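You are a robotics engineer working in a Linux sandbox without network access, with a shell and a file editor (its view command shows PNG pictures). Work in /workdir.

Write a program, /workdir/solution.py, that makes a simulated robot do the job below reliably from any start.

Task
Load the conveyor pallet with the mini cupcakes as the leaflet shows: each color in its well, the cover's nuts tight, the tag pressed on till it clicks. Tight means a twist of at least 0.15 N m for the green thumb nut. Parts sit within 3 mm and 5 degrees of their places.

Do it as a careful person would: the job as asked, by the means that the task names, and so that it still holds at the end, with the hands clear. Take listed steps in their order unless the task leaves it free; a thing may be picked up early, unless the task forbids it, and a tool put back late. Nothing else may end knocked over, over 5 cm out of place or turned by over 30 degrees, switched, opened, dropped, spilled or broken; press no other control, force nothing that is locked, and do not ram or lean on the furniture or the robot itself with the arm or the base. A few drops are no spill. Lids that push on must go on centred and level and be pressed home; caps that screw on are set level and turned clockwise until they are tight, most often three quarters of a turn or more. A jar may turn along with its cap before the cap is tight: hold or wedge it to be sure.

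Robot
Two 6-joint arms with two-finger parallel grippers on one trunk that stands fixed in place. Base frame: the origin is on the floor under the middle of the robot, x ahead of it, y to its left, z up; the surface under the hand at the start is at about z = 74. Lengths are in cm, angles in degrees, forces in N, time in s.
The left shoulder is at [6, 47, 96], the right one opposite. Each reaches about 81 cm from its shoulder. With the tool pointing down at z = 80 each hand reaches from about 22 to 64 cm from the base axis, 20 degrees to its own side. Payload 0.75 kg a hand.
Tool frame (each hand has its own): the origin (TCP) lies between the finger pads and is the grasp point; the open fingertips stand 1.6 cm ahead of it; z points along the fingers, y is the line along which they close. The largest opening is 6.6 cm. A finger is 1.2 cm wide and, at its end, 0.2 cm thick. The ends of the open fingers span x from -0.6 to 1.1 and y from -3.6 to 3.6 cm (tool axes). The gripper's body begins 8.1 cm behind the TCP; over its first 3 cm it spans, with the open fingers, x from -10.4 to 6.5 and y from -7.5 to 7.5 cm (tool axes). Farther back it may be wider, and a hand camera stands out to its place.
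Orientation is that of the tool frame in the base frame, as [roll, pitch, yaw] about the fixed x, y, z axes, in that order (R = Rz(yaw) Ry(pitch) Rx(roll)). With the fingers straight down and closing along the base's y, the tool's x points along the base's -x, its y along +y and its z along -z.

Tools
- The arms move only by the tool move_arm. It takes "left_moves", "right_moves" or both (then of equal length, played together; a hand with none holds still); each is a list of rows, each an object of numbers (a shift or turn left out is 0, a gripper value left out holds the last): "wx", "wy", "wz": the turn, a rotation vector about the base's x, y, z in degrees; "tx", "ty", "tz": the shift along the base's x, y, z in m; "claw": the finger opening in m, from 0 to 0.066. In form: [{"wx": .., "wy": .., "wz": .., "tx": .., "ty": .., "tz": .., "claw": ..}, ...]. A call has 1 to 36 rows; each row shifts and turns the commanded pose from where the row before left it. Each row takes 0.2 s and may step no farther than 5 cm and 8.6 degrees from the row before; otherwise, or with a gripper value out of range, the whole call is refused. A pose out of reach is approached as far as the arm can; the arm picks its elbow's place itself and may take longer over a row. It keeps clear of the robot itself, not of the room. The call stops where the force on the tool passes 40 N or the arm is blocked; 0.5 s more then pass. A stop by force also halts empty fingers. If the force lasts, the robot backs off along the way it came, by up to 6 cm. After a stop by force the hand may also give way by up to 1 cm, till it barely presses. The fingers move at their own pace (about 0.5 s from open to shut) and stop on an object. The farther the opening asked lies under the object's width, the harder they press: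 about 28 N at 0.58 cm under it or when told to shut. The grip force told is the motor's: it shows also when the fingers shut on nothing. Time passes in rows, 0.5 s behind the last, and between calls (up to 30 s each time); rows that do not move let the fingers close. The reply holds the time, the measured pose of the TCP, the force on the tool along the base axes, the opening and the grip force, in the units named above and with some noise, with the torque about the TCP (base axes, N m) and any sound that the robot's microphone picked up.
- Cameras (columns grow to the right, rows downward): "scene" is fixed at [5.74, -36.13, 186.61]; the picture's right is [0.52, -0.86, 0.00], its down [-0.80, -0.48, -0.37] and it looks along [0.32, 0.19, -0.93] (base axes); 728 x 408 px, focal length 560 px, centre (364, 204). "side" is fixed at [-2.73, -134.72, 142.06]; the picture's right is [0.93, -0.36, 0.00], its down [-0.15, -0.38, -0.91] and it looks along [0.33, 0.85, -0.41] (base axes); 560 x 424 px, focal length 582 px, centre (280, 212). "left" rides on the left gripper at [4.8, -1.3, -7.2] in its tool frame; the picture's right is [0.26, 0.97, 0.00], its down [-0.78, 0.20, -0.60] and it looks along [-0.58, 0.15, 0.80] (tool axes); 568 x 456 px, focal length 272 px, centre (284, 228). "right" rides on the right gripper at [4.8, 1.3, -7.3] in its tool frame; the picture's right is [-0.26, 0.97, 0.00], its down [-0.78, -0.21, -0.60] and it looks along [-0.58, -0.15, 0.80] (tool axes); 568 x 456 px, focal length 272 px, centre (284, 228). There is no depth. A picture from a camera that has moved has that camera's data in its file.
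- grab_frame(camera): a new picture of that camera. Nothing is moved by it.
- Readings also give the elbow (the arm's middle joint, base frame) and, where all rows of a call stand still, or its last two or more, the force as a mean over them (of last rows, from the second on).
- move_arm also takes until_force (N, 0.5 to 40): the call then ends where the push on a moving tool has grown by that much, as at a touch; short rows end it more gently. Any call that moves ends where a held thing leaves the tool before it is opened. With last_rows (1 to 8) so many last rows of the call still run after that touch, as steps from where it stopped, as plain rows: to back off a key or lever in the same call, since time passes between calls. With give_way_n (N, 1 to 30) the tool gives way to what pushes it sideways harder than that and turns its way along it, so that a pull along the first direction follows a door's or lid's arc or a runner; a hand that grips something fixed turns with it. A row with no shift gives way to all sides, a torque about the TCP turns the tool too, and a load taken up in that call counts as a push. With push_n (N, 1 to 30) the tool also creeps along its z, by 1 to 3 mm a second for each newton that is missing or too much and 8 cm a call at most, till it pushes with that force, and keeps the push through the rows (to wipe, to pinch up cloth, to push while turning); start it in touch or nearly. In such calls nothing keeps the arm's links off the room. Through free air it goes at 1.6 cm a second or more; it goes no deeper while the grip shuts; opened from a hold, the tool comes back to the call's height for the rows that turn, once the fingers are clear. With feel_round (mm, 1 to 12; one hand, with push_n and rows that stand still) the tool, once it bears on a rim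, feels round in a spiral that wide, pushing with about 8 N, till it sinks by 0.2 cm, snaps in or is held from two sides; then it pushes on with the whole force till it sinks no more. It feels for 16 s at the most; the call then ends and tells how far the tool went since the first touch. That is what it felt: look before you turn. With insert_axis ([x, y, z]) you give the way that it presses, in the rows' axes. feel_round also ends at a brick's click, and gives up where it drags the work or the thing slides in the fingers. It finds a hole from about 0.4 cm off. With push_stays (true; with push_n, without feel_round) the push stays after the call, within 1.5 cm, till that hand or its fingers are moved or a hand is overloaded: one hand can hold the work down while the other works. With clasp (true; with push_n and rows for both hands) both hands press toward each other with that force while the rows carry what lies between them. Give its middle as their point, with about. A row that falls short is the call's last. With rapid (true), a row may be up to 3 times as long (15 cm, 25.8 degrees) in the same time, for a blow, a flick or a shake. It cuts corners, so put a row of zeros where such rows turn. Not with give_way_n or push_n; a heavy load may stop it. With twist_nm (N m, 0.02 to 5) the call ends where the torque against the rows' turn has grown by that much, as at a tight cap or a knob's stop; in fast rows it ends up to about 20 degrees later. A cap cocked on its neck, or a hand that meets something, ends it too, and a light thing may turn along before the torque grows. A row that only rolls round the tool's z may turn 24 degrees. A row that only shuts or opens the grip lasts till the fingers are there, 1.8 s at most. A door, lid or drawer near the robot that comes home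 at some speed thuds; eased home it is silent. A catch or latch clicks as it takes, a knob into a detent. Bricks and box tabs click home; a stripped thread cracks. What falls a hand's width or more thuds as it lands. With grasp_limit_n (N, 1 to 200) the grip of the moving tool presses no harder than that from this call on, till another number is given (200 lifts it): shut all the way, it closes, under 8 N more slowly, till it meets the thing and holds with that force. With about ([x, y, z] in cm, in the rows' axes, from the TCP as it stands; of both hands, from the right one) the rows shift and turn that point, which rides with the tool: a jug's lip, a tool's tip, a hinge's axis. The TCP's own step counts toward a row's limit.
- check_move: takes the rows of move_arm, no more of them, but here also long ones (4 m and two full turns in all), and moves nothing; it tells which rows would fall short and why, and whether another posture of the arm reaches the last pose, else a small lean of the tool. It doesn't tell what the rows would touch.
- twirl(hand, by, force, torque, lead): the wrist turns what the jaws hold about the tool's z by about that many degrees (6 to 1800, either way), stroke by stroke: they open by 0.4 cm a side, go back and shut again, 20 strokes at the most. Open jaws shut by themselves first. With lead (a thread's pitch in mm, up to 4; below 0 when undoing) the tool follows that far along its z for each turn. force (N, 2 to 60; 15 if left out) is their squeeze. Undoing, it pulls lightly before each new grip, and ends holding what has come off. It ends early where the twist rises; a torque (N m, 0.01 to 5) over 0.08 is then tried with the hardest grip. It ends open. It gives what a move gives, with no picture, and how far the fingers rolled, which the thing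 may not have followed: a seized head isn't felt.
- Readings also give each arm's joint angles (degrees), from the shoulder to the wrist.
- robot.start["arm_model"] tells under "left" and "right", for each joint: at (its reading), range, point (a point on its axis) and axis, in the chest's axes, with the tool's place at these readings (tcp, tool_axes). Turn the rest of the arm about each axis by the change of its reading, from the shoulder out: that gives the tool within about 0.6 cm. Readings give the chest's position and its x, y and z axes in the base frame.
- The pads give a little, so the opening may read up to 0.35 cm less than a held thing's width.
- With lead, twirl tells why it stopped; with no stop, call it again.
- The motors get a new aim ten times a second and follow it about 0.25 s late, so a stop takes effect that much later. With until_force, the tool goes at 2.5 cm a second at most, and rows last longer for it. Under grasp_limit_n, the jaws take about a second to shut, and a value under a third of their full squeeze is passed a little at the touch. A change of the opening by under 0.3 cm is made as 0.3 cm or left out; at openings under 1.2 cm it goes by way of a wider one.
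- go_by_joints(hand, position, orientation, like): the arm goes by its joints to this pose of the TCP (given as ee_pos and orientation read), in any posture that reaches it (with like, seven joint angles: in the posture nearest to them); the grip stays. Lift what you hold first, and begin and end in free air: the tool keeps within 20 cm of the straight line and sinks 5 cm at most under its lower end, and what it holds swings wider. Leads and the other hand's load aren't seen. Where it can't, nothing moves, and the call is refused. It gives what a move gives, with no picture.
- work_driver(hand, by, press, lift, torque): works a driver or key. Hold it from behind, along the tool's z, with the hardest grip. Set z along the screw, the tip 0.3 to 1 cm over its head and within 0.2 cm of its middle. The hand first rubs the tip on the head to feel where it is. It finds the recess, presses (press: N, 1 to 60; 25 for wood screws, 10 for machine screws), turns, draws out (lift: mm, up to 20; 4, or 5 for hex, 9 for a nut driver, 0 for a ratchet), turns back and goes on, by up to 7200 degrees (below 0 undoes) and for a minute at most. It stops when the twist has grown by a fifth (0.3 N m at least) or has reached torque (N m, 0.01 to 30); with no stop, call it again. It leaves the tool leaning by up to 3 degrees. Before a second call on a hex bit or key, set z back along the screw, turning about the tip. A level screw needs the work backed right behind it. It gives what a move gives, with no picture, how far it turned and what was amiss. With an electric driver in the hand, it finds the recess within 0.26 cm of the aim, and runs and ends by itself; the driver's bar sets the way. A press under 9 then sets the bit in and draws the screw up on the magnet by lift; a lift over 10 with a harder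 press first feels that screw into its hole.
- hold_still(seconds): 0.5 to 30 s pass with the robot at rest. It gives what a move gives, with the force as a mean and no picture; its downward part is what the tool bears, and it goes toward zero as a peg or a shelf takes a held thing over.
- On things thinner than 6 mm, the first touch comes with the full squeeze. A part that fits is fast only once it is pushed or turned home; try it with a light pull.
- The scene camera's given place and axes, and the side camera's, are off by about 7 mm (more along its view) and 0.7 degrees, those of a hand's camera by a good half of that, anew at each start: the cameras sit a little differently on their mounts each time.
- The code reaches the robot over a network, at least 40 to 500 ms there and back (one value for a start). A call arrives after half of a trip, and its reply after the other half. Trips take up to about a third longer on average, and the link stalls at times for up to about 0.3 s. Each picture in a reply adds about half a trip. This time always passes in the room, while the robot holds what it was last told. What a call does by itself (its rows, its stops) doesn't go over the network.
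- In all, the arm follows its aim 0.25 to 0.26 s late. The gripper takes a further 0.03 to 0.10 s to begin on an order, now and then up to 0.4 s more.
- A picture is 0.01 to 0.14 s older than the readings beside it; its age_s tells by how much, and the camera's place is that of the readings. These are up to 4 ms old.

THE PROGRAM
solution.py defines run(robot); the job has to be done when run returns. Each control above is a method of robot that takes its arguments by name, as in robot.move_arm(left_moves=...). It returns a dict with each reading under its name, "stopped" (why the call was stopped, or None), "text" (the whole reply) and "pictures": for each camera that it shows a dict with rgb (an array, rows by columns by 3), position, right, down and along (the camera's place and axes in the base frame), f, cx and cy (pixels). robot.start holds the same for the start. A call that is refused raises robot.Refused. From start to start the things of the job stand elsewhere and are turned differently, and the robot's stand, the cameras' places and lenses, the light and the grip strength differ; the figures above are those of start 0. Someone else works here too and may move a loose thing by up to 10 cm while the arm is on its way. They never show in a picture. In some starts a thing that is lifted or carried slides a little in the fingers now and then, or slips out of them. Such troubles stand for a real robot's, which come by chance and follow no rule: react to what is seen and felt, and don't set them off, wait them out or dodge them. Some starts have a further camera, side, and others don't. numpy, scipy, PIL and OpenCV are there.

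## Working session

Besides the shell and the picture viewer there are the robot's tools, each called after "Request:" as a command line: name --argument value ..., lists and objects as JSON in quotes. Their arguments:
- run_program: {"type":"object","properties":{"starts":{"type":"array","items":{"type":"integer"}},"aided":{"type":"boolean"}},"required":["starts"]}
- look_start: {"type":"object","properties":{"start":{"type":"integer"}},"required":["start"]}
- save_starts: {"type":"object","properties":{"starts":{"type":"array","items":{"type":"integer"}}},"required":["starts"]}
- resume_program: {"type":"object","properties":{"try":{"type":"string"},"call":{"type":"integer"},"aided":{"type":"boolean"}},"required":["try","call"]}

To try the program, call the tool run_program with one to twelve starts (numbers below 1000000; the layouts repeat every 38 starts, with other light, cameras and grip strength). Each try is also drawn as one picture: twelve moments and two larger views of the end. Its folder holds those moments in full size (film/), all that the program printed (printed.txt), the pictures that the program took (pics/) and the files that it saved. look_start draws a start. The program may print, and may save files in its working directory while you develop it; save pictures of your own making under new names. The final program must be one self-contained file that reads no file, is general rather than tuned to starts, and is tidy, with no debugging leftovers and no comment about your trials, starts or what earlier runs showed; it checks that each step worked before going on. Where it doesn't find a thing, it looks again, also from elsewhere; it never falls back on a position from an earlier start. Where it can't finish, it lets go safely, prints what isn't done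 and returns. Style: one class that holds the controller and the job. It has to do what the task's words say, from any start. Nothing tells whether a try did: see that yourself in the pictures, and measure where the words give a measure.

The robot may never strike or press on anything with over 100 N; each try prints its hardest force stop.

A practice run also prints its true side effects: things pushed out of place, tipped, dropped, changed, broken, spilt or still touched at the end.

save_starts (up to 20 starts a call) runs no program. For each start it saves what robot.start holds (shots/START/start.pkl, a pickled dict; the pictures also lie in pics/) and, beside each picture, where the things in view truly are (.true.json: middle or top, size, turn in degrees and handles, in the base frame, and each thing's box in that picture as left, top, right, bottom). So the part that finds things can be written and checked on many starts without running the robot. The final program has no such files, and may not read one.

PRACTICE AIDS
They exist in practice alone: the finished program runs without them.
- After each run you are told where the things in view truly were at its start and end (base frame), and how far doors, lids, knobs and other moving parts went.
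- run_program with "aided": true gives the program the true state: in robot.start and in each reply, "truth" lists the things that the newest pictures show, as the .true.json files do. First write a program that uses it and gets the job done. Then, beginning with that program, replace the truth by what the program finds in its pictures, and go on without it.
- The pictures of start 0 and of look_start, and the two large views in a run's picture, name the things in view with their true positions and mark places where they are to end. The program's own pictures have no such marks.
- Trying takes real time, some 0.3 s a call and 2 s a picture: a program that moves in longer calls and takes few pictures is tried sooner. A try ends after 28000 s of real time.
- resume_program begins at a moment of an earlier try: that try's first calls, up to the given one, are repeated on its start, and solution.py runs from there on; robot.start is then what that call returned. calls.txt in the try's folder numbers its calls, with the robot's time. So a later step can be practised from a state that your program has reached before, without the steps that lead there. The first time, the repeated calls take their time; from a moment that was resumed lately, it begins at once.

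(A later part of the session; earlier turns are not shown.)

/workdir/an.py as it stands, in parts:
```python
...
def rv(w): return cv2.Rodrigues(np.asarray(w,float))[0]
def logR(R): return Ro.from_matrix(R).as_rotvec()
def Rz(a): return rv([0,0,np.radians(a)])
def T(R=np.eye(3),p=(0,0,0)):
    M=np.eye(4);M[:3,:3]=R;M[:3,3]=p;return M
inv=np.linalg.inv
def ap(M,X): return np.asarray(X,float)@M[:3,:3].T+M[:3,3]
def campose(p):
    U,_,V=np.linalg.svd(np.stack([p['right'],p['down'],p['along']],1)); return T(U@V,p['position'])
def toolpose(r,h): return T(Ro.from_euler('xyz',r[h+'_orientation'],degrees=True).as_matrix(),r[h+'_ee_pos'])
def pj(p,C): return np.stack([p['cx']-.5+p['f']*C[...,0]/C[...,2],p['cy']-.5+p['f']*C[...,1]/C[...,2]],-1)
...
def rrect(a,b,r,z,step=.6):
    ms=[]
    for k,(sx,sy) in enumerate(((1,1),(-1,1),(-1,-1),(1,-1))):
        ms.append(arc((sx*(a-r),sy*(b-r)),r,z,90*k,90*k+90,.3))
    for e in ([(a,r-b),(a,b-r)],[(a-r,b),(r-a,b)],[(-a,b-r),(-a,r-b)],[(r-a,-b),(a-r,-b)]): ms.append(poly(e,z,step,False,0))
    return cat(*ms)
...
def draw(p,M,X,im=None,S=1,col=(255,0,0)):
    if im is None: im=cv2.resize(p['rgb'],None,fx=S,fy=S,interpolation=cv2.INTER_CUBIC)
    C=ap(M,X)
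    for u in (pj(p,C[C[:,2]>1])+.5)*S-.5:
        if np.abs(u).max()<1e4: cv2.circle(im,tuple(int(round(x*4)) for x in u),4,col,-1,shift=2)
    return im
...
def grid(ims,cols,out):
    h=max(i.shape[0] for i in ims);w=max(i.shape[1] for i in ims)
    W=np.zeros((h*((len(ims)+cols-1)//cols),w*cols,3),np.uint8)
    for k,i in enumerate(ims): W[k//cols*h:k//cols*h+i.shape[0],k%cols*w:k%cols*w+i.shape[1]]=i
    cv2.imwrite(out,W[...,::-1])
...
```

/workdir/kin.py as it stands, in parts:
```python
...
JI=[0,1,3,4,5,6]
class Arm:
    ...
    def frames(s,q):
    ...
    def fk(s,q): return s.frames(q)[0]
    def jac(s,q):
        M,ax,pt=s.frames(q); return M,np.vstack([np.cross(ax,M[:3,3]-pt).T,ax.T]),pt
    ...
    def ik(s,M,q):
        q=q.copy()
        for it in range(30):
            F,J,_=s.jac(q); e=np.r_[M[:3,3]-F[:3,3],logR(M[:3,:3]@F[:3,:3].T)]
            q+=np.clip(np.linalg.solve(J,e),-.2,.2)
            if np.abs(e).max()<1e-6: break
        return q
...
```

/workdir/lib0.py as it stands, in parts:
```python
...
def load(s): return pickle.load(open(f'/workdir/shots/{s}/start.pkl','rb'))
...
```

```bash
cd /workdir; cat > a2.py <<'E'
from kin import *
from scipy.optimize import least_squares
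np.set_printoptions(suppress=True,precision=3,linewidth=200)
for s in (0,4,11):
  log,moves,st=pickle.load(open(f'runs/005_start{s}/log.pkl','rb'))
  for h in('left','right'):
    a=Arm(st,h); E=[];Ee=[];C=[]
    for hh,c,r in moves:
        if hh!=h: continue
        q=np.radians(r[h+'_joint angles'])[JI]; M,ax,pt=a.frames(q); D=inv(M)@toolpose(r,h)
        E.append(np.r_[D[:3,3],np.degrees(logR(D[:3,:3])),r[h+'_grip_width']]); Ee.append(np.array(r[h+'_elbow'])-pt[2])
    E=np.array(E); print(s,h,E.mean(0),E.std(0),np.mean(Ee,0),np.std(Ee,0))
    for c,tag,p,r in log:
        if c==h:
            D=inv(toolpose(r,h))@campose(p); C.append(np.r_[D[:3,3],D[:3,:3].T.ravel()])
    print('   cam',np.mean(C,0),np.std(C,0)[:4])
E
python3 a2.py
```

```text
0 left [ 0.013  0.013 -0.054  0.004 -0.05  -0.044  6.161] [0.026 0.036 0.034 0.055 0.048 0.048 1.375] [-0.031  0.028  0.013] [0.032 0.034 0.035]
   cam [ 4.911 -1.316 -7.192  0.256  0.967  0.    -0.775  0.206 -0.597 -0.577  0.153  0.802] [0.034 0.046 0.026 0.001]
0 right [ 0.019 -0.014 -0.049 -0.003 -0.033  0.053  6.161] [0.026 0.033 0.03  0.042 0.054 0.047 1.375] [-0.033 -0.011  0.029] [0.034 0.04  0.036]
   cam [ 4.9    1.253 -7.214 -0.256  0.967  0.    -0.775 -0.205 -0.597 -0.577 -0.153  0.802] [0.021 0.043 0.018 0.   ]
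4 left [ 0.016  0.012 -0.049  0.001 -0.06  -0.048  6.153] [0.027 0.03  0.036 0.057 0.051 0.053 1.374] [-0.039  0.021  0.015] [0.031 0.036 0.033]
   cam [ 4.858 -1.214 -7.216  0.257  0.966 -0.    -0.776  0.206 -0.596 -0.576  0.153  0.803] [0.05  0.032 0.057 0.001]
4 right [ 0.002 -0.021 -0.053  0.007 -0.049  0.04   6.153] [0.029 0.032 0.034 0.052 0.045 0.056 1.374] [-0.031 -0.019  0.039] [0.034 0.037 0.031]
   cam [ 4.87   1.321 -7.225 -0.255  0.967 -0.    -0.776 -0.205 -0.596 -0.577 -0.152  0.803] [0.035 0.034 0.061 0.001]
11 left [ 0.019  0.01  -0.049  0.011 -0.046 -0.038  6.154] [0.025 0.033 0.03  0.043 0.049 0.056 1.373] [-0.043  0.015  0.013] [0.031 0.036 0.033]
   cam [ 4.897 -1.286 -7.226  0.258  0.966 -0.001 -0.775  0.207 -0.597 -0.577  0.154  0.802] [0.028 0.043 0.041 0.001]
11 right [ 0.008 -0.014 -0.046 -0.006 -0.042  0.046  6.154] [0.028 0.033 0.031 0.05  0.046 0.058 1.373] [-0.029 -0.008  0.011] [0.033 0.036 0.032]
   cam [ 4.882  1.26  -7.228 -0.254  0.967 -0.    -0.776 -0.204 -0.596 -0.577 -0.151  0.803] [0.022 0.036 0.027 0.001]
```

```bash
cd /workdir; cat > a3.py <<'E'
from kin import *
from scipy.optimize import least_squares
import sys
np.set_printoptions(suppress=True,precision=2,linewidth=200)
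fits=pickle.load(open('fits.pkl','rb'))
def mount(h):
    sg=1 if h=='right' else -1
    U,_,V=np.linalg.svd(np.array([[-sg*.256,.967,0],[-.775,-sg*.206,-.597],[-.577,-sg*.153,.802]]).T)
    return T(U@V,[4.88,sg*1.28,-7.22])
def grav(a,q):
    M,ax,pt=a.frames(q)
    cs=[(pt[1]+pt[2])/2,(pt[2]+pt[4])/2,pt[4]+(M[:3,3]-pt[4])*.45]; ms=[.9,.9,1.0]; first=[1,3,5]
    tau=np.zeros(6)
    for c,m,f in zip(cs,ms,first):
        for j in range(f+1): tau[j]+=ax[j]@np.cross((c-pt[j])/100,[0,0,-9.81*m])
    return tau
def prep(s,h):
    log,moves,st=pickle.load(open(f'runs/005_start{s}/log.pkl','rb'))
    t=[x for x in st['truth'] if x['name']=='conveyor pallet'][0]
    a=Arm(st,h); data=[]
    for c,p,r,M,info in fits[s]:
        if c!=h or (np.abs(info['r'])<.7).mean()<.93 or len(info['r'])<50: continue
        Tr=campose(p)@inv(mount(h)); q=a.ik(Tr,np.radians(r[h+'_joint angles'])[JI])
        if abs(q[2]-np.radians(r[h+'_joint angles'][3]))>.02: q=np.radians(r[h+'_joint angles'])[JI]
        F,J,_=a.jac(q); f=np.r_[np.array(r[h+'_ft_force'])/100,r[h+'_moment']]
        data.append((q,Tr,p,info,grav(a,q),J.T@f,M))
    return a,data,T(Rz(t['yaw']),[*t['centre'][:2],74.6])
def model(a,x,d,mode):
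    q,Tr,p,info,g,tau,M=d
    dq=np.radians(x[:6]+(x[12:18]*g if 's' in mode else 0)+(x[18:24]*tau if 'f' in mode else 0)+(x[24:30]*np.tanh(g/.2) if 'b' in mode else 0))
    return a.fk(q+dq)@inv(a.fk(q))@Tr
def solve(s,h,mode,verbose=False):
    a,data,P0=prep(s,h)
    sig=np.r_[[3]*6,[.5]*3,[.5]*3,[1]*6,[1]*6,[1]*6,.05,.05,.1,.3]
    def cams(x):
        P=T(Rz(x[33]),x[30:33]); P=T(P[:3,:3]@P0[:3,:3],P0[:3,3]+x[30:33])
        return [inv(model(a,x,d,mode)@mount(h)@T(rv(np.radians(x[9:12])),x[6:9]))@P for d in data]
    def res(x):
        out=[x/sig]
        for d,M in zip(data,cams(x)):
            i=d[3]; out.append(((i['tgt']-pj(d[2],ap(M,i['X'])))*i['n']).sum(1)[::3]/1.5)
        return np.concatenate(out)
    o=least_squares(res,np.zeros(34)); x=o.x
    print(s,h,mode,len(data),'rms px %.2f'%(np.std(o.fun[34:])*1.5),'off',x[:6],'mount',x[6:12],'sag',x[12:18],'fr',x[18:24],'bl',x[24:30] if 'b' in mode else '')
    if verbose:
        for d,M in zip(data,cams(x)):
            E=d[6]@inv(M); print('    ',np.degrees(d[0]).round(0),E[:3,3],np.degrees(logR(E[:3,:3])),len(d[3]['r']))
    return x
if __name__=='__main__':
  for s in (0,4,11):
    for h in('left','right'):
        for mode in ('','s','sf'): solve(s,h,mode)
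E
time python3 a3.py
```

```text
0 left  23 rms px 0.28 off [ 1.03  0.76 -0.22 -2.64 -1.42 -0.52] mount [-0.2  -0.15  0.95 -0.27  0.13  0.14] sag [0. 0. 0. 0. 0. 0.] fr [ 0.  0. -0. -0.  0. -0.] bl 
0 left s 23 rms px 0.26 off [ 1.03  1.02 -0.55 -2.64 -1.37 -0.55] mount [-0.17 -0.25  1.   -0.35  0.09  0.11] sag [-0.   -0.01  0.02  0.12  0.26  0.  ] fr [ 0. -0.  0.  0. -0.  0.] bl 
0 left sf 23 rms px 0.25 off [ 1.05  0.99 -0.47 -2.66 -1.42 -0.53] mount [-0.16 -0.25  1.   -0.34  0.1   0.11] sag [ 0.   -0.01  0.02  0.01  0.25  0.  ] fr [-0.02  0.02 -0.01  0.05  0.02 -0.15] bl 
0 right  22 rms px 0.50 off [-1.42  0.81 -0.88  2.41  2.29 -1.11] mount [ 0.15  0.03 -0.61  0.22 -0.27 -0.24] sag [ 0. -0. -0. -0. -0. -0.] fr [ 0.  0.  0.  0.  0. -0.] bl 
0 right s 22 rms px 0.39 off [-1.53  2.24 -0.29  2.52  2.76 -1.19] mount [ 0.01 -0.14 -0.58  0.03 -0.09 -0.1 ] sag [-0.   -0.1  -0.33 -0.12  1.03  0.  ] fr [-0.  0.  0.  0.  0. -0.] bl 
0 right sf 22 rms px 0.36 off [-1.53  2.45 -0.48  2.53  2.81 -1.15] mount [ 0.01 -0.11 -0.64  0.01 -0.1  -0.1 ] sag [-0.   -0.1  -0.32 -0.21  0.86  0.  ] fr [ 0.   -0.04  0.01  0.05 -0.02 -0.09] bl 
4 left  26 rms px 1.47 off [ 1.09 -0.11  0.63 -1.34 -2.11 -1.81] mount [ 0.14  0.09 -0.06  0.24 -0.44  0.67] sag [-0. -0. -0.  0.  0.  0.] fr [ 0. -0.  0.  0.  0.  0.] bl 
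4 left s 26 rms px 1.40 off [ 1.11 -1.07  0.33 -1.36 -1.88 -1.96] mount [ 0.33 -0.66  0.48 -0.39 -0.72  0.4 ] sag [0.   0.03 0.13 1.69 0.95 0.  ] fr [-0.  0. -0. -0. -0. -0.] bl 
4 left sf 26 rms px 1.13 off [ 0.97  0.26  0.32 -1.28 -1.68 -2.16] mount [ 0.34 -0.71  0.14 -0.72 -0.65  0.08] sag [-0.   -0.05  0.01  1.85  1.    0.  ] fr [ 0.15 -0.11  0.15 -0.46 -0.25 -0.34] bl 
4 right  17 rms px 1.72 off [ 0.15 -0.01  1.02  0.99 -1.72  1.54] mount [ 0.04  0.05  0.   -0.56  0.27 -0.45] sag [-0. -0. -0.  0. -0.  0.] fr [ 0.  0.  0. -0.  0. -0.] bl 
4 right s 17 rms px 1.64 off [ 0.11 -0.51 -0.44  1.1  -1.71  1.47] mount [-0.04 -0.16  0.22 -0.72  0.37 -0.3 ] sag [-0.    0.02  0.44  0.86 -0.49  0.  ] fr [ 0.  0. -0. -0.  0.  0.] bl 
4 right sf 17 rms px 1.45 off [ 0.13 -0.94 -0.11  1.11 -2.02  1.5 ] mount [-0.02 -0.19  0.17 -0.79  0.13 -0.15] sag [ 0.    0.03  0.5   0.56 -0.96  0.  ] fr [-0.01  0.05 -0.03  0.69  0.07 -1.62] bl 
11 left  24 rms px 0.34 off [ 0.33  1.03 -1.01 -1.5   1.58  0.81] mount [ 0.23 -0.    0.18  0.38 -0.17 -0.18] sag [-0.  0.  0. -0.  0.  0.] fr [ 0. -0.  0. -0. -0. -0.] bl 
11 left s 24 rms px 0.24 off [ 0.3   2.05 -1.21 -1.47  1.75  0.86] mount [ 0.24 -0.07  0.14  0.27 -0.2  -0.21] sag [-0.   -0.07 -0.07 -0.05  0.11 -0.  ] fr [ 0. -0.  0. -0.  0.  0.] bl 
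11 left sf 24 rms px 0.23 off [ 0.31  1.94 -1.16 -1.47  1.74  0.87] mount [ 0.24 -0.09  0.16  0.27 -0.19 -0.2 ] sag [-0.   -0.06 -0.07 -0.04  0.02 -0.  ] fr [ 0.    0.   -0.    0.05 -0.   -0.17] bl 
11 right  16 rms px 0.35 off [ 0.11  0.41  0.04  0.07 -0.53  0.31] mount [-0.59  0.04  0.12 -0.09 -0.24 -0.09] sag [-0. -0.  0. -0. -0.  0.] fr [ 0.  0. -0. -0.  0.  0.] bl 
11 right s 16 rms px 0.32 off [ 0.09 -0.06 -0.33  0.08 -0.54  0.21] mount [-0.61 -0.01  0.18 -0.09 -0.21 -0.07] sag [-0.    0.03  0.11  0.28  0.12  0.  ] fr [-0.  0.  0. -0. -0.  0.] bl 
11 right sf 16 rms px 0.31 off [ 0.1  -0.18 -0.29  0.05 -0.53  0.2 ] mount [-0.61 -0.02  0.18 -0.08 -0.2  -0.06] sag [-0.    0.04  0.11  0.25  0.21 -0.  ] fr [-0.03  0.   -0.01  0.13  0.01 -0.56] bl /workdir/a3.py:22: RuntimeWarning: Mean of empty slice.
  if c!=h or (np.abs(info['r'])<.7).mean()<.93 or len(info['r'])<50: continue
numpy/_core/_methods.py:144: RuntimeWarning: invalid value encountered in scalar divide
  ret = ret.dtype.type(ret / rcount)

real	0m13.458s
user	0m22.722s
sys	0m0.272s
```

```bash
cd /workdir; python3 - <<'E' 2>&1 | grep -v Warn
from a3 import *
solve(4,'left','sb',True)
a,data,P0=prep(4,'left')
print([round(float(np.std(d[3]['r'])),2) for d in data])
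solve(4,'right','sb')
solve(0,'right','sb',True)
E
```

```text
  if c!=h or (np.abs(info['r'])<.7).mean()<.93 or len(info['r'])<50: continue
  ret = ret.dtype.type(ret / rcount)
4 left sb 26 rms px 1.39 off [ 1.1  -0.56  0.18 -1.35 -1.87 -1.94] mount [ 0.34 -0.62  0.39 -0.42 -0.73  0.39] sag [ 0.    0.01  0.1   1.28 -0.08  0.  ] fr [-0. -0. -0. -0.  0. -0.] bl [-0.   -0.06  0.02  0.09  0.36  0.  ]
     [ 43.  57.  15.  -1. 108.  57.] [ 0.32 -0.59  0.23] [-0.27  0.34  0.41] 104
     [ 43.  58.  16.  -0. 108.  55.] [ 0.1  -0.17 -0.18] [-0.81 -0.52 -0.33] 101
     [40. 26. 77.  4. 59. 16.] [ 0.15 -0.14 -0.02] [-0.24 -0.33 -0.06] 88
     [ 47.  59.  16. -12. 108.  93.] [ 0.   -0.2  -0.13] [-0.55 -0.34 -0.06] 87
     [ 35.  18.  76.  16.  70. -18.] [-0.09 -0.14 -0.02] [-0.18  0.04  0.17] 104
     [ 32.   5. 100.  21.  57. -32.] [ 0.02 -0.26 -0.03] [-0.25 -0.22  0.21] 127
     [ 57.  27.  61. -22.  81.  87.] [ 0.44 -0.12 -0.09] [-0.23 -0.57 -0.25] 90
     [ 26.  22.  76.  25.  75. -30.] [ 0.02 -0.06  0.04] [-0.09 -0.02  0.06] 119
     [ 52.  51.  15. -23. 106.  94.] [ 0.02 -0.15 -0.09] [-0.31 -0.29  0.13] 75
     [40. 14. 89.  3. 56. 47.] [ 0.4  -0.46 -0.14] [-0.87 -0.58 -0.01] 97
     [40. 23. 72. 12. 67. -6.] [ 0.1  -0.13 -0.01] [-0.23 -0.18  0.01] 98
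     [40. 36. 60. 12. 77. 18.] [-0.06 -0.18 -0.09] [-0.55  0.12  0.11] 113
     [ 52.  20.  70. -13.  72.  63.] [ 0.95 -0.5  -0.31] [-0.85 -1.2  -0.53] 96
     [ 52.   5.  90. -23.  64.  92.] [ 1.02 -0.36 -0.11] [-0.52 -0.99 -0.71] 64
     [ 37.  23.  64.  19.  81. -29.] [ 0.12 -0.04 -0.07] [-0.05 -0.12 -0.09] 97
     [41. 30. 80. -1. 55. 74.] [ 0.2  -0.24 -0.12] [-0.7  -0.3  -0.03] 77
     [38. 10. 87. -7. 63. 45.] [ 0.46 -0.55 -1.15] [-1.54 -1.04 -0.41] 60
     [31. 21. 97.  9. 51. 40.] [-0.06 -0.23 -0.1 ] [-0.7   0.17  0.17] 73
     [ 55.  17.  78. -18.  72.  79.] [ 0.46 -0.22 -0.07] [-0.44 -0.5  -0.24] 102
     [39. 26. 71.  8. 73. -6.] [ 0.04 -0.17 -0.08] [-0.41 -0.11  0.06] 110
     [ 48.  28.  86. -25.  64. 111.] [ 0.22 -0.09 -0.05] [-0.2  -0.45 -0.4 ] 66
     [ 45.  12.  80. -13.  71.  68.] [ 0.63  0.13 -2.04] [-0.98 -1.25 -0.74] 57
     [ 37.  40.  61.  22.  72. -43.] [0.05 0.04 0.05] [-0.03 -0.14 -0.06] 82
     [ 48.  20. 100.   3.  33.  12.] [ 0.1  -0.13 -0.02] [-0.34 -0.33 -0.03] 100
     [ 42.  14. 102. -13.  47.  59.] [ 0.72 -0.74 -0.1 ] [-1.53 -1.18 -0.48] 87
     [ 57.  15.  78. -25.  78.  79.] [ 0.94 -0.46 -0.01] [-0.59 -1.05 -0.69] 74
[0.09, 0.09, 0.28, 0.11, 0.09, 0.21, 0.1, 0.16, 0.1, 0.12, 0.08, 0.11, 0.11, 0.07, 0.07, 0.08, 0.09, 0.16, 0.11, 0.1, 0.09, 0.07, 0.2, 0.12, 0.1, 0.07]
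4 right sb 17 rms px 1.54 off [-0.02 -0.58 -0.19  1.28 -1.77  1.1 ] mount [-0.01 -0.34  0.42 -0.73  0.22 -0.32] sag [-0.    0.01  0.4  -0.64 -4.29 -0.  ] fr [-0. -0.  0.  0.  0. -0.] bl [ 0.   -0.06 -0.02  0.49  1.19 -0.  ]
0 right sb 22 rms px 0.38 off [-1.54  2.07 -0.24  2.52  2.8  -1.2 ] mount [ 0.   -0.14 -0.58  0.03 -0.08 -0.1 ] sag [-0.   -0.1  -0.36  0.48  0.15  0.  ] fr [-0.  0. -0.  0. -0.  0.] bl [-0.    0.23 -0.03 -0.14  0.22 -0.  ]
     [42. 28. 56. -0. 96. 41.] [ 0.12  0.06 -0.01] [ 0.1  -0.17  0.04] 130
     [36. 47. 56.  5. 80. 51.] [-0.04 -0.05  0.04] [-0.05  0.01  0.05] 69
     [ 40.  30.  71.   1.  80. -13.] [-0.03  0.14  0.06] [0.25 0.08 0.07] 105
     [41. 40. 59.  4. 77. 50.] [ 0.18 -0.02 -0.  ] [-0.01 -0.25 -0.11] 97
     [46. 43. 54. -1. 84. 80.] [ 0.1  -0.12 -0.04] [-0.16 -0.06  0.13] 106
     [42. 34. 55.  2. 88. 15.] [0.14 0.11 0.02] [ 0.22 -0.2   0.01] 130
     [42. 50. 48. -1. 82. 55.] [0.05 0.   0.02] [-0.01 -0.18 -0.01] 80
     [37. 37. 59.  8. 83. 19.] [0.1  0.14 0.03] [ 0.23 -0.14  0.01] 123
     [ 43.  37.  49.   1.  96. -36.] [-0.05  0.13  0.02] [0.24 0.09 0.15] 105
     [38. 20. 73.  2. 78. 46.] [0.2  0.09 0.01] [ 0.09 -0.25 -0.13] 121
     [ 35.  35.  53.   1.  93. -26.] [-0.05 -0.04 -0.04] [ 0.07 -0.    0.09] 104
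     [ 37.  54.  15.   1. 118. -27.] [-0.18  0.12 -0.05] [-0.01  0.19  0.3 ] 109
     [25. 42. 67.  8. 83. 44.] [-0.15 -0.05  0.09] [-0.09  0.29  0.11] 62
     [ 38.  32.  83. -10.  65.  63.] [ 0.07 -0.05  0.1 ] [-0.05 -0.27 -0.12] 62
     [ 32.  24.  76.   5.  74. -50.] [-0.16  0.13  0.07] [0.34 0.19 0.22] 94
     [26. 31. 78.  5. 72. 51.] [-0.15 -0.    0.05] [-0.04  0.26  0.08] 75
     [ 43.  30.  79. -14.  69.  49.] [0.33 0.15 0.16] [ 0.33 -0.75 -0.23] 63
     [ 45.  35.  72. -14.  77.  64.] [0.18 0.   0.03] [ 0.04 -0.36 -0.04] 75
     [ 45.  42.  43. -10.  98.  84.] [ 0.16  0.01 -0.02] [-0.   -0.33  0.01] 104
     [ 41.  38.  63. -11.  89.  41.] [0.04 0.03 0.06] [ 0.14 -0.15  0.11] 64
     [37. 20. 81. -9. 76. 43.] [0.3  0.15 0.05] [ 0.19 -0.57 -0.2 ] 80
     [ 43.  45.  36.  -6. 108.  80.] [ 0.11 -0.02 -0.01] [ 0.06 -0.25  0.04] 101
```

```bash
cd /workdir; cat > a4.py <<'E'
from a3 import *
import warnings; warnings.simplefilter('ignore')
def solve2(s,h,mode):
    a,data,P0=prep(s,h)
    sig=np.r_[[3]*6,[.5]*3,[.5]*3,[.5]*6,[1]*6,[1]*6,.05,.05,.1,.3, .1,.05 if 'F' in mode else 1e-6,5 if 'C' in mode else 1e-6,5 if 'C' in mode else 1e-6,.02,.02]
    def res(x):
        P=T(Rz(x[33]),x[30:33]); P=T(P[:3,:3]@P0[:3,:3],P0[:3,3]+x[30:33])
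        out=[x/sig]
        for d in data:
            M=inv(model(a,x,d,mode)@mount(h)@T(rv(np.radians(x[9:12])),x[6:9]))@P
            i=d[3]; C=ap(M,i['X']*[1+x[38],1+x[39],1]); u=C[:,:2]/C[:,2:]; u=u*(1+x[34]*(u**2).sum(1))[:,None]
            uv=u*d[2]['f']*(1+x[35])+[283.5+x[36],227.5+x[37]]
            out.append(((i['tgt']-uv)*i['n']).sum(1)[::2]/.5)
        return np.concatenate(out)
    o=least_squares(res,np.zeros(40),x_scale=sig); x=o.x
    print(s,h,mode,len(data),'rms px %.2f'%(np.std(o.fun[40:])*.5),'off',x[:6],'mount',x[6:12],'sag',x[12:18],'P',x[30:34],'k1 %.4f f %.4f c %.2f %.2f size %.4f %.4f'%tuple(x[34:]))
for s in (0,4,11):
    for h in('left','right'):
        for mode in ('s','sFC'): solve2(s,h,mode)
E
python3 a4.py
```

```text
0 left s 23 rms px 0.21 off [ 0.97  0.71 -0.46 -2.61 -1.36 -0.6 ] mount [-0.11 -0.33  1.09 -0.39  0.    0.05] sag [ 0.   -0.    0.03  0.27  0.35  0.  ] P [ 0.01  0.02  0.06 -0.79] k1 -0.0018 f 0.0000 c 0.00 0.00 size 0.0038 -0.0013
0 left sFC 23 rms px 0.19 off [ 0.99  0.58 -0.49 -2.6  -1.36 -0.63] mount [-0.14 -0.29  0.92 -0.44  0.    0.04] sag [-0.    0.    0.05  0.35  0.41 -0.  ] P [ 0.01  0.01  0.1  -0.78] k1 -0.0012 f 0.0066 c -0.30 0.75 size 0.0023 -0.0013
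0 right s 22 rms px 0.34 off [-1.59  1.74  0.66  2.58  2.78 -1.17] mount [-0.01 -0.11 -0.68  0.02 -0.13  0.01] sag [ 0.   -0.08 -0.5  -0.12  0.97 -0.  ] P [-0.08 -0.03  0.21 -1.04] k1 0.0007 f 0.0000 c 0.00 -0.00 size 0.0049 0.0034
0 right sFC 22 rms px 0.33 off [-1.59  1.84  0.67  2.59  2.77 -1.13] mount [ 0.01 -0.1  -0.71  0.27 -0.13 -0.  ] sag [ 0.   -0.09 -0.51 -0.1   1.    0.  ] P [-0.07 -0.02  0.16 -1.06] k1 0.0026 f 0.0018 c 0.09 -1.25 size 0.0055 0.0049
4 left s 26 rms px 1.38 off [ 1.15 -1.   -0.16 -1.38 -1.8   2.76] mount [ 0.8  -0.74  0.72 -0.4  -3.62  4.2 ] sag [0.   0.04 0.24 1.89 0.95 0.  ] P [-0.12  0.13 -0.04 -0.43] k1 -0.0034 f 0.0000 c -0.00 0.00 size -0.0092 -0.0087
4 left sFC 26 rms px 1.38 off [ 1.14 -1.03 -0.21 -1.36 -1.7   2.76] mount [ 0.78 -0.67  0.53 -0.41 -3.78  4.16] sag [ 0.    0.04  0.25  1.91  0.88 -0.  ] P [-0.15  0.16  0.04 -0.43] k1 -0.0042 f 0.0068 c -1.06 0.51 size -0.0100 -0.0091
4 right s 17 rms px 1.57 off [ 0.18  0.56 -1.01  1.09 -1.63  5.65] mount [-0.42 -0.17  0.51 -0.65  2.86 -3.42] sag [-0.   -0.03  0.49  1.12 -0.45 -0.  ] P [-0.06 -0.04 -0.36 -1.18] k1 -0.0042 f -0.0000 c -0.00 0.00 size -0.0101 -0.0136
4 right sFC 17 rms px 1.56 off [ 0.16  0.55 -1.08  1.11 -1.62  5.65] mount [-0.43 -0.16  0.51 -0.95  2.78 -3.47] sag [-0.   -0.03  0.51  1.09 -0.48  0.  ] P [-0.07 -0.04 -0.32 -1.16] k1 -0.0070 f -0.0013 c -0.67 1.50 size -0.0104 -0.0150
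11 left s 24 rms px 0.23 off [ 0.3   1.87 -1.07 -1.49  1.79  0.78] mount [ 0.26  0.02 -0.01  0.28 -0.21 -0.24] sag [-0.   -0.07 -0.09 -0.21 -0.06 -0.  ] P [ 0.01  0.01  0.26 -0.45] k1 0.0013 f 0.0000 c 0.00 -0.00 size 0.0029 0.0027
11 left sFC 24 rms px 0.22 off [ 0.3   1.88 -1.05 -1.5   1.77  0.79] mount [ 0.26 -0.    0.02  0.49 -0.19 -0.22] sag [ 0.   -0.07 -0.1  -0.18 -0.    0.  ] P [ 0.02  0.    0.22 -0.45] k1 0.0025 f 0.0014 c 0.27 -1.02 size 0.0029 0.0034
11 right s 16 rms px 0.31 off [ 0.1  -0.06 -0.37  0.08 -0.56  0.19] mount [-0.6   0.07  0.14 -0.07 -0.29  0.05] sag [-0.    0.03  0.13  0.1  -0.09 -0.  ] P [ 0.06  0.08  0.23 -0.44] k1 -0.0016 f 0.0000 c 0.00 0.00 size 0.0012 -0.0008
11 right sFC 16 rms px 0.30 off [ 0.05 -0.03 -0.53  0.12 -0.49  0.05] mount [-0.57  0.09 -0.09 -0.3  -0.21  0.1 ] sag [-0.    0.03  0.14  0.05  0.01 -0.  ] P [ 0.02  0.03  0.24 -0.38] k1 -0.0004 f 0.0053 c 0.68 1.40 size -0.0000 -0.0026
```

```bash
cd /workdir; cat > a5.py <<'E'
from a3 import *
import warnings; warnings.simplefilter('ignore')
def solve2(s,h,mode,verb=False):
    a,data,P0=prep(s,h)
    log,moves,st=pickle.load(open(f'runs/005_start{s}/log.pkl','rb'))
    Q=np.array([np.array(r[h+'_joint angles'])[JI] for hh,c,r in moves])
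    dirs=[]
    for d in data:
        k=np.argmin(np.abs(Q-np.degrees(d[0])).sum(1)); dirs.append(np.tanh((Q[k]-Q[k-1])/1.))
    qm=np.mean([d[0] for d in data],0)
    on=lambda c,v:[v if c in mode else 1e-6]*6
    sig=np.r_[[3]*6,[.5]*3,[.5]*3,[.3]*6,on('d',1),on('g',2),.05,.05,.1,.5, on('q',2)]
    def cams(x):
        P=T(Rz(x[33]),x[30:33]); P=T(P[:3,:3]@P0[:3,:3],P0[:3,3]+x[30:33])
        for d,di in zip(data,dirs):
            q=d[0]; dq=np.radians(x[:6]+x[12:18]*d[4]+x[18:24]*di+x[24:30]*(q-qm)+x[34:40]*(q-qm)**2)
            yield inv(a.fk(q+dq)@inv(a.fk(q))@d[1]@mount(h)@T(rv(np.radians(x[9:12])),x[6:9]))@P
    def res(x):
        out=[x/sig]
        for d,M in zip(data,cams(x)):
            i=d[3]; out.append(((i['tgt']-pj(d[2],ap(M,i['X']*[1.002,1.002,1])))*i['n']).sum(1)[::2]/.5)
        return np.concatenate(out)
    o=least_squares(res,np.zeros(40),x_scale=sig); x=o.x
    print(s,h,mode,len(data),'rms px %.2f'%(np.std(o.fun[40:])*.5),'off',x[:6],'mount',x[6:12],'sag',x[12:18],'P',x[30:34],'\n      dir',x[18:24],'gain',x[24:30],'quad',x[34:])
    if verb:
        for d,M in zip(data,cams(x)):
            i=d[3]; print(np.degrees(d[0]).round(0),np.sqrt(np.mean(((i['tgt']-pj(d[2],ap(M,i['X'])))*i['n']).sum(1)**2)).round(2),d[2]['age_s'])
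if __name__=='__main__':
  for s in (4,0,11):
    for h in('left','right'):
        for mode in ('d','g','dgq'): solve2(s,h,mode)
E
python3 a5.py
```

```text
4 left d 26 rms px 1.40 off [ 1.06 -1.2   0.23 -1.31 -1.79  2.35] mount [ 0.72 -0.7   0.49 -0.41 -3.32  3.91] sag [-0.    0.02  0.14  1.66  1.01  0.  ] P [ 0.03 -0.03  0.17 -0.25] 
      dir [-0.01  0.02  0.03 -0.04 -0.01 -0.09] gain [ 0. -0.  0. -0. -0. -0.] quad [-0. -0. -0. -0. -0.  0.]
4 left g 26 rms px 1.30 off [ 1.08 -3.41 -0.97 -1.23 -0.96  1.9 ] mount [ 0.75 -1.09  0.92 -0.42 -3.24  3.71] sag [-0.    0.32  0.21 -1.66  1.02  0.  ] P [ 0.04 -0.03 -0.33 -0.56] 
      dir [-0. -0.  0.  0. -0. -0.] gain [ 0.58 -0.86  0.6  -3.24 -0.11 -0.29] quad [-0. -0. -0. -0. -0.  0.]
4 left dgq 26 rms px 1.23 off [ 1.04 -3.07  0.59 -1.24 -0.64  0.65] mount [ 0.69 -1.18  0.82 -0.57 -2.52  2.66] sag [ 0.    0.34 -0.32 -1.16  1.55 -0.  ] P [ 0.13 -0.13 -0.33 -0.48] 
      dir [-0.09  0.02  0.07 -0.04  0.01 -0.11] gain [ 1.59 -1.17  0.79 -2.33  0.36 -0.2 ] quad [ 1.19  1.77 -0.99 -0.24  0.11 -0.01]
4 right d 17 rms px 1.53 off [ 0.03  0.08 -0.23  1.28 -2.03  4.7 ] mount [-0.21 -0.11  0.1  -0.85  2.09 -2.73] sag [ 0.   -0.02  0.42  1.02 -0.95 -0.  ] P [ 0.12  0.18 -0.18 -1.43] 
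      dir [-0.04  0.02  0.06 -0.03  0.07  0.31] gain [ 0. -0.  0. -0. -0. -0.] quad [-0. -0. -0. -0. -0. -0.]
4 right g 17 rms px 1.50 off [-0.02  0.47  0.05  1.   -0.49  3.55] mount [-0.4  -0.44  0.49 -0.86  1.98 -1.68] sag [ 0.   -0.11  0.28 -2.62 -0.97  0.  ] P [-0.24 -0.31 -0.16 -1.2 ] 
      dir [-0. -0.  0.  0.  0.  0.] gain [ 1.45  0.43 -0.3  -3.26 -0.95 -0.1 ] quad [-0. -0. -0. -0. -0. -0.]
4 right dgq 17 rms px 1.33 off [-0.1   1.36  7.88  1.16 -0.97  1.78] mount [-0.34 -0.08  0.09 -0.74  1.02 -0.26] sag [ 0.   -0.14 -1.57 -0.17  1.74 -0.  ] P [-0.25 -0.31 -0.23 -1.02] 
      dir [-0.06 -0.01  0.05 -0.05  0.05  0.26] gain [ 1.97  0.95  0.67 -0.24  0.35 -0.21] quad [ 3.08  2.08 -1.04  0.13 -2.03 -0.24]
0 left d 23 rms px 0.23 off [ 1.03  0.89 -0.31 -2.67 -1.39 -0.61] mount [-0.16 -0.22  0.97 -0.34  0.04  0.1 ] sag [-0.   -0.01 -0.02  0.15  0.34 -0.  ] P [ 0.01  0.01  0.07 -0.9 ] 
      dir [ 0.   -0.   -0.01  0.01 -0.    0.02] gain [ 0. -0.  0. -0. -0.  0.] quad [-0. -0. -0. -0.  0.  0.]
0 left g 23 rms px 0.23 off [ 1.01  0.42 -0.24 -2.66 -1.32 -0.62] mount [-0.15 -0.27  1.01 -0.35  0.03  0.11] sag [-0.    0.04 -0.03  0.06  0.38  0.  ] P [-0.02  0.04  0.02 -0.9 ] 
      dir [-0.  0. -0.  0.  0.  0.] gain [ 0.12 -0.18  0.08 -0.08  0.07  0.01] quad [-0.  0.  0. -0.  0.  0.]
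0 left dgq 23 rms px 0.22 off [ 0.99 -0.56 -0.01 -2.64 -1.28 -0.65] mount [-0.16 -0.27  1.02 -0.34  0.02  0.12] sag [ 0.    0.15 -0.08 -0.03  0.36 -0.  ] P [-0.03  0.06  0.07 -0.94] 
      dir [-0.   -0.   -0.02  0.01 -0.01  0.03] gain [ 0.19 -0.73  0.1  -0.2   0.05 -0.01] quad [-0.05  0.14  0.06 -0.21 -0.01 -0.  ]
0 right d 22 rms px 0.34 off [-1.59  2.14  0.24  2.58  2.81 -1.11] mount [-0.02 -0.07 -0.73 -0.01 -0.09  0.02] sag [-0.   -0.1  -0.43 -0.18  0.83 -0.  ] P [-0.09 -0.06  0.16 -1.05] 
      dir [-0.01  0.02  0.02 -0.01  0.01  0.01] gain [-0.  0. -0.  0.  0.  0.] quad [ 0.  0.  0.  0.  0. -0.]
0 right g 22 rms px 0.33 off [-1.53  3.    0.34  2.53  2.01 -1.07] mount [-0.02  0.1  -0.81  0.14 -0.13  0.04] sag [ 0.   -0.23 -0.25  0.13  0.81 -0.  ] P [-0.05 -0.02  0.13 -1.14] 
      dir [-0. -0.  0. -0. -0.  0.] gain [-0.36  0.67  0.    0.35  0.44 -0.02] quad [0. 0. 0. 0. 0. 0.]
0 right dgq 22 rms px 0.22 off [-1.53  0.24 -0.58  2.55  1.83 -0.83] mount [ 0.04 -0.03 -0.61  0.16 -0.21 -0.11] sag [-0.    0.03  0.05  0.14  0.32 -0.  ] P [-0.07 -0.03  0.03 -1.34] 
      dir [ 0.    0.01  0.01 -0.02  0.01  0.05] gain [-0.44 -0.36  0.03  0.12  0.23 -0.1 ] quad [-0.09  0.1   0.74  1.47 -0.02 -0.02]
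11 left d 24 rms px 0.22 off [ 0.32  1.8  -1.04 -1.5   1.77  0.78] mount [ 0.26 -0.02  0.05  0.26 -0.2  -0.24] sag [-0.   -0.06 -0.09 -0.16 -0.04 -0.  ] P [ 0.    0.    0.26 -0.47] 
      dir [-0.01 -0.01 -0.01  0.01 -0.01  0.01] gain [ 0.  0. -0.  0.  0.  0.] quad [0. 0. 0. 0. 0. 0.]
11 left g 24 rms px 0.20 off [ 0.33  2.7  -1.41 -1.48  1.6   0.95] mount [ 0.27 -0.06  0.1   0.24 -0.25 -0.18] sag [ 0.   -0.17  0.03  0.41  0.22  0.  ] P [-0.02  0.03  0.06 -0.4 ] 
      dir [-0. -0. -0.  0. -0.  0.] gain [-0.02  0.66  0.1   0.38  0.2   0.05] quad [0. 0. 0. 0. 0. 0.]
11 left dgq 24 rms px 0.17 off [ 0.34  2.11 -1.9  -1.51  1.61  0.87] mount [ 0.28 -0.14  0.19  0.24 -0.24 -0.21] sag [-0.   -0.13  0.19  0.15  0.14 -0.  ] P [-0.05  0.05  0.11 -0.42] 
      dir [-0.01 -0.01 -0.02  0.   -0.02  0.01] gain [0.08 0.58 0.07 0.07 0.11 0.02] quad [ 0.05 -0.32  0.21  0.05  0.01  0.03]
11 right d 16 rms px 0.29 off [ 0.09 -0.31 -0.43  0.04 -0.55  0.13] mount [-0.59  0.02  0.15 -0.04 -0.28  0.02] sag [-0.    0.05  0.14  0.19  0.21 -0.  ] P [ 0.06  0.08  0.16 -0.36] 
      dir [0.02 0.01 0.03 0.02 0.01 0.05] gain [ 0. -0.  0. -0. -0.  0.] quad [-0. -0. -0. -0. -0.  0.]
11 right g 16 rms px 0.25 off [ 0.06 -2.17  0.58  0.06 -0.45  0.06] mount [-0.59 -0.07  0.15 -0.17 -0.29 -0.  ] sag [-0.    0.23 -0.1  -0.24  0.17 -0.  ] P [ 0.01  0.02  0.16 -0.31] 
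      dir [ 0.  0.  0.  0. -0.  0.] gain [ 0.28 -0.96 -0.16 -0.21 -0.22  0.14] quad [ 0. -0. -0.  0. -0.  0.]
11 right dgq 16 rms px 0.22 off [ 0.08 -2.41  0.81 -0.   -0.37 -0.02] mount [-0.64 -0.06  0.15 -0.15 -0.19  0.04] sag [-0.    0.26 -0.18 -0.03  0.48  0.  ] P [ 0.01  0.01  0.18 -0.23] 
      dir [ 0.01  0.02  0.02  0.01 -0.   -0.01] gain [ 0.2  -1.11 -0.21 -0.13 -0.25  0.19] quad [ 0.34 -0.08  0.08 -0.46 -0.25  0.23]
```

```bash
cd /workdir; python3 - <<'E'
from an import *
fits=pickle.load(open('fits.pkl','rb'))
X,D=rrect(16,7.8,1.2,0)
ims=[]
for s,k in ((4,38),(4,29),(0,1),(11,3)):
    c,p,r,M,info=fits[s][k]
    im=draw(p,M,X,S=2)
    u=pj(p,ap(M,[[0,0,0]]))[0]*2
    ims.append(im[:500,:1136][:, 100:1000])
grid(ims,2,'v/a.png')
E
```

```text
(no output)
```

View /workdir/v/a.png

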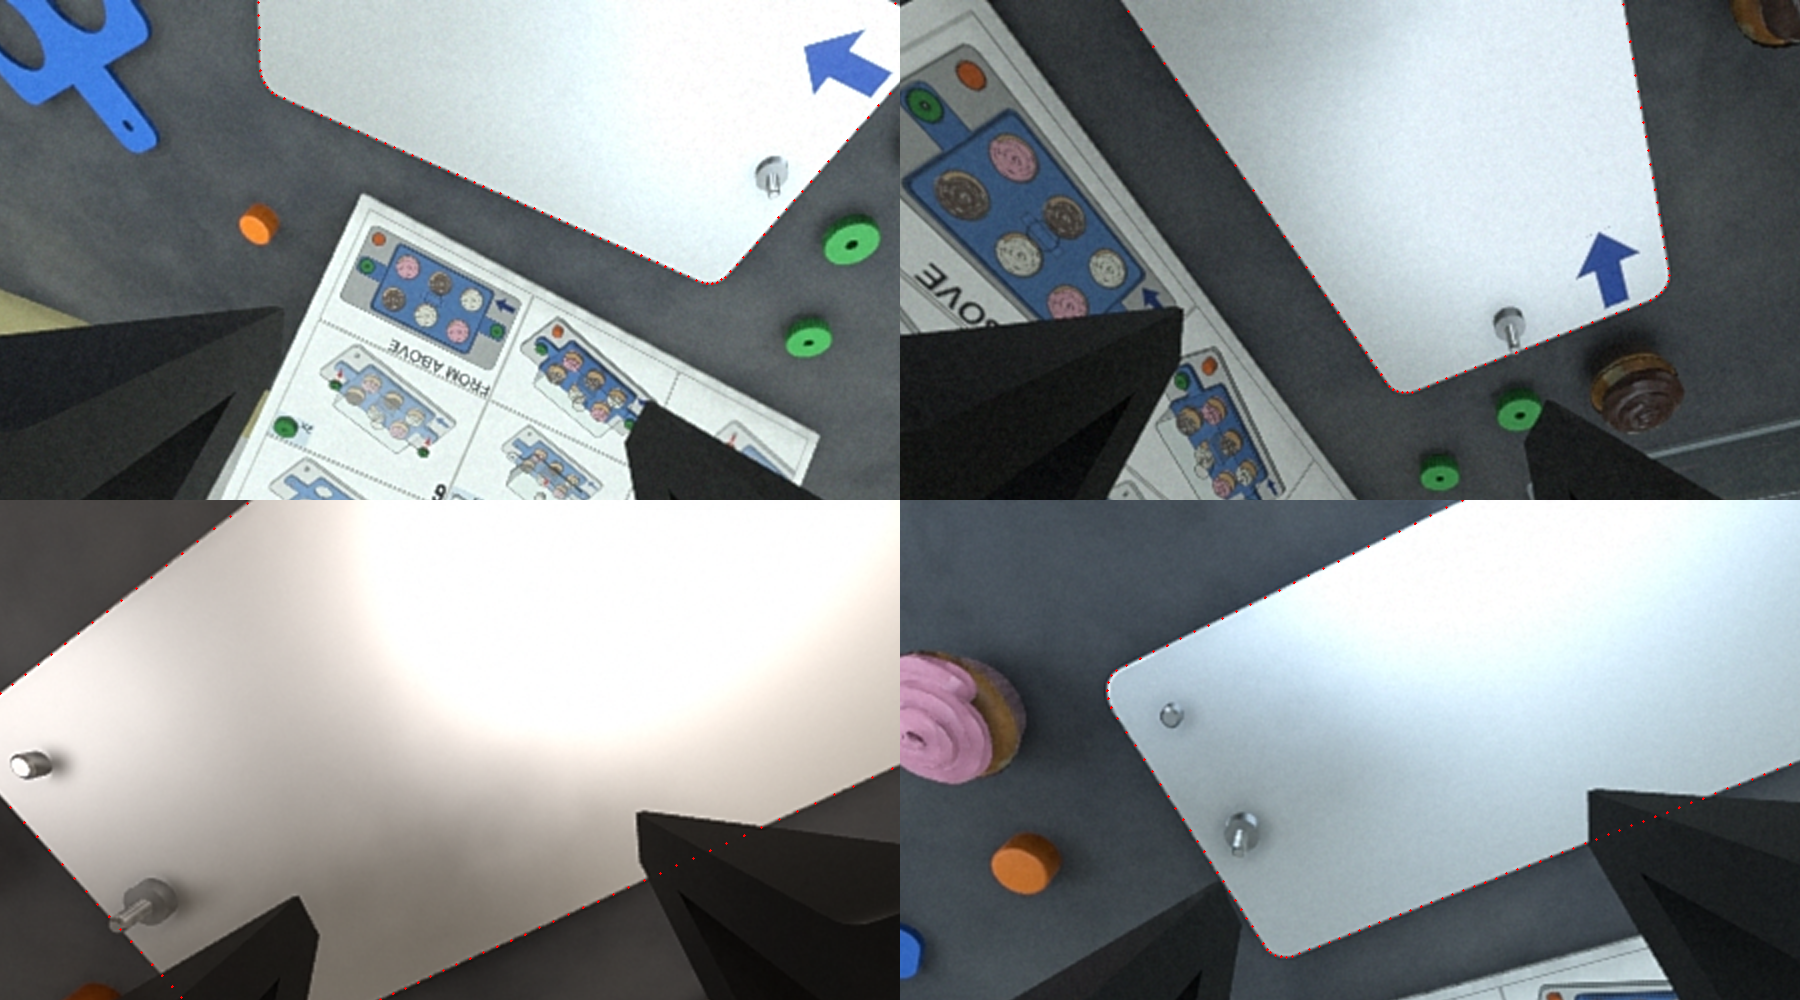

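```bash
cd /workdir; python3 - <<'E'
from a5 import *
solve2(4,'left','',True)
a,data,P0=prep(4,'left')
for d in data:
    i=d[3]; print(np.abs(i['r']).max().round(2), end=' ')
log,moves,st=pickle.load(open(f'runs/005_start4/log.pkl','rb'))
print([ (np.round(np.linalg.norm(toolpose(r,c)[:3,3]-(campose(p)@inv(mount(c)))[:3,3]),2)) for c,t,p,r in log if t=='p'])
E
```

```text
4 left  26 rms px 1.41 off [ 1.1  -1.26  0.47 -1.36 -1.85  2.51] mount [ 0.76 -0.63  0.47 -0.37 -3.45  4.03] sag [ 0.    0.03  0.11  1.63  0.96 -0.  ] P [ 0.    0.    0.19 -0.33] 
      dir [ 0. -0.  0. -0. -0. -0.] gain [ 0. -0.  0. -0. -0. -0.] quad [-0. -0. -0.  0. -0.  0.]
[ 43.  57.  15.  -1. 108.  57.] 5.4 0.047
[ 43.  58.  16.  -0. 108.  55.] 2.71 0.038
[40. 26. 77.  4. 59. 16.] 0.5 0.045
[ 47.  59.  16. -12. 108.  93.] 1.37 0.038
[ 35.  18.  76.  16.  70. -18.] 0.21 0.018
[ 32.   5. 100.  21.  57. -32.] 0.77 0.05
[ 57.  27.  61. -22.  81.  87.] 0.17 0.042
[ 26.  22.  76.  25.  75. -30.] 0.23 0.024
[ 52.  51.  15. -23. 106.  94.] 1.25 0.031
[40. 14. 89.  3. 56. 47.] 0.46 0.023
[40. 23. 72. 12. 67. -6.] 0.34 0.032
[40. 36. 60. 12. 77. 18.] 0.94 0.03
[ 52.  20.  70. -13.  72.  63.] 0.26 0.05
[ 52.   5.  90. -23.  64.  92.] 0.72 0.024
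[ 37.  23.  64.  19.  81. -29.] 0.24 0.025
[41. 30. 80. -1. 55. 74.] 0.8 0.038
[38. 10. 87. -7. 63. 45.] 0.34 0.048
[31. 21. 97.  9. 51. 40.] 0.56 0.033
[ 55.  17.  78. -18.  72.  79.] 0.37 0.018
[39. 26. 71.  8. 73. -6.] 0.56 0.035
[ 48.  28.  86. -25.  64. 111.] 0.43 0.049
[ 45.  12.  80. -13.  71.  68.] 0.25 0.035
[ 37.  40.  61.  22.  72. -43.] 0.89 0.049
[ 48.  20. 100.   3.  33.  12.] 0.65 0.022
[ 42.  14. 102. -13.  47.  59.] 0.8 0.041
[ 57.  15.  78. -25.  78.  79.] 0.23 0.048
0.36 0.3 2.49 0.68 0.25 2.0 0.37 1.45 0.35 0.43 0.3 0.38 0.38 0.19 0.32 0.23 0.31 0.44 0.41 0.39 0.39 0.16 1.64 0.34 0.37 0.18 [np.float64(0.09), np.float64(0.14), np.float64(0.11), np.float64(0.14), np.float64(0.05), np.float64(0.11), np.float64(0.11), np.float64(0.1), np.float64(0.06), np.float64(0.07), np.float64(0.12), np.float64(0.44), np.float64(0.06), np.float64(0.02), np.float64(0.04), np.float64(0.06), np.float64(0.09), np.float64(0.03), np.float64(0.07), np.float64(0.06), np.float64(0.05), np.float64(0.05), np.float64(0.06), np.float64(0.06), np.float64(0.04), np.float64(0.04), np.float64(0.36), np.float64(0.08), np.float64(0.09), np.float64(0.09), np.float64(0.08), np.float64(0.04), np.float64(0.1), np.float64(0.07), np.float64(0.18), np.float64(0.1), np.float64(0.06), np.float64(0.06), np.float64(0.1), np.float64(0.13), np.float64(0.07), np.float64(0.11), np.float64(0.1), np.float64(0.13), np.float64(0.15), np.float64(0.07), np.float64(0.06), np.float64(0.12), np.float64(0.06), np.float64(0.05), np.float64(0.08), np.float64(0.11)]
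```

```bash
cd /workdir; cat > exp_head.py <<'E'
import numpy as np, pickle
from scipy.spatial.transform import Rotation as Ro
DOWN=np.diag([-1.,1,-1])
def Rz(a): return Ro.from_euler('z',a,degrees=True).as_matrix()
def Ry(a): return Ro.from_euler('y',a,degrees=True).as_matrix()
def Rx(a): return Ro.from_euler('x',a,degrees=True).as_matrix()
class X:
    def __init__(s,robot):
        s.robot=robot; s.last=robot.start; s.log=[]; s.moves=[]; s.tag=''
        s.T={t['name']:t for t in robot.start['truth']}
        s.cmd={h:[np.array(robot.start[h+'_ee_pos']),Ro.from_euler('xyz',robot.start[h+'_orientation'],degrees=True).as_matrix()] for h in('left','right')}
    def path(s,h,pts,claw=None,still=0,**kw):
        rows=[]
        for p,R in pts:
            p0,R0=s.cmd[h]; d=(np.array(p)-p0)/100; w=Ro.from_matrix(R@R0.T).as_rotvec(degrees=True)
            rows.append(dict(tx=d[0],ty=d[1],tz=d[2],wx=w[0],wy=w[1],wz=w[2])); s.cmd[h]=[np.array(p,float),R]
        rows+=[dict(tx=0.0)]*still
        if claw is not None: rows[0]=dict(rows[0],claw=claw)
        return s.rec(h,s.robot.move_arm(**{h+'_moves':rows},**kw))
    def rec(s,h,r):
        s.last=r; s.moves.append((h,s.tag,s.cmd[h],{k:v for k,v in r.items() if k not in('pictures',)})); return r
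    def go(s,h,p,R,claw=None,still=0,step=3,**kw):
        p0,R0=s.cmd[h]; d=np.array(p)-p0; w=Ro.from_matrix(R@R0.T).as_rotvec(degrees=True)
        n=int(max(1,np.ceil(np.linalg.norm(d)/step),np.ceil(np.linalg.norm(w)/8)))
        return s.path(h,[(p0+d*k/n,Ro.from_rotvec(w*k/n,degrees=True).as_matrix()@R0) for k in range(1,n+1)],claw,still,**kw)
    def hold(s,h,t): return s.rec(h,s.robot.hold_still(seconds=t))
    def pic(s,c):
        r=s.robot.grab_frame(camera=c); s.log.append((c,s.tag,r['pictures'][c],len(s.moves)-1,r.get('truth'))); return r
    def save(s): pickle.dump((s.log,s.moves,dict(s.robot.start)),open('log.pkl','wb'))
E
cat exp_head.py > solution.py; cat >> solution.py <<'E'
def run(robot):
    x=X(robot); h='right'
    P=np.array(x.T['conveyor pallet']['centre'])
    x.go('left',[25,45,100],DOWN)
    p0=np.array([P[0]+1,P[1]-16,88.]); R=Rz(90)@DOWN
    p0=np.array([P[0]-1,P[1]-14,87.]); R=Rz(-20)@DOWN
    x.go(h,p0+[0,-5,8],R); x.go(h,p0,R); x.tag='creep'
    for i in range(8): x.hold(h,.5 if i<5 else 3)
    for ax in range(3):
        x.tag='ax%d'%ax; p=p0.copy()
        for k,d in enumerate([1]*8+[-1]*16+[1]*8):
            p[ax]+=d*.2; x.go(h,p,R)
            if k%4==3: x.pic(h)
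    x.tag='yaw'; a=0
    for k,d in enumerate([1]*6+[-1]*12+[1]*6):
        a+=d*.3; x.go(h,p0,Rz(a)@R)
        if k%3==2: x.pic(h)
    rng=np.random.default_rng(0)
    x.tag='rand'
    for k in range(16):
        d=rng.normal(size=3)*3; d[2]=abs(d[2])*(1 if k%2 else -.5)
        x.go(h,p0+d,Ro.from_rotvec(rng.normal(size=3)*5,degrees=True).as_matrix()@R); x.go(h,p0,R); x.hold(h,1); x.pic(h)
    x.save()
E
```

```text
(no output)
```

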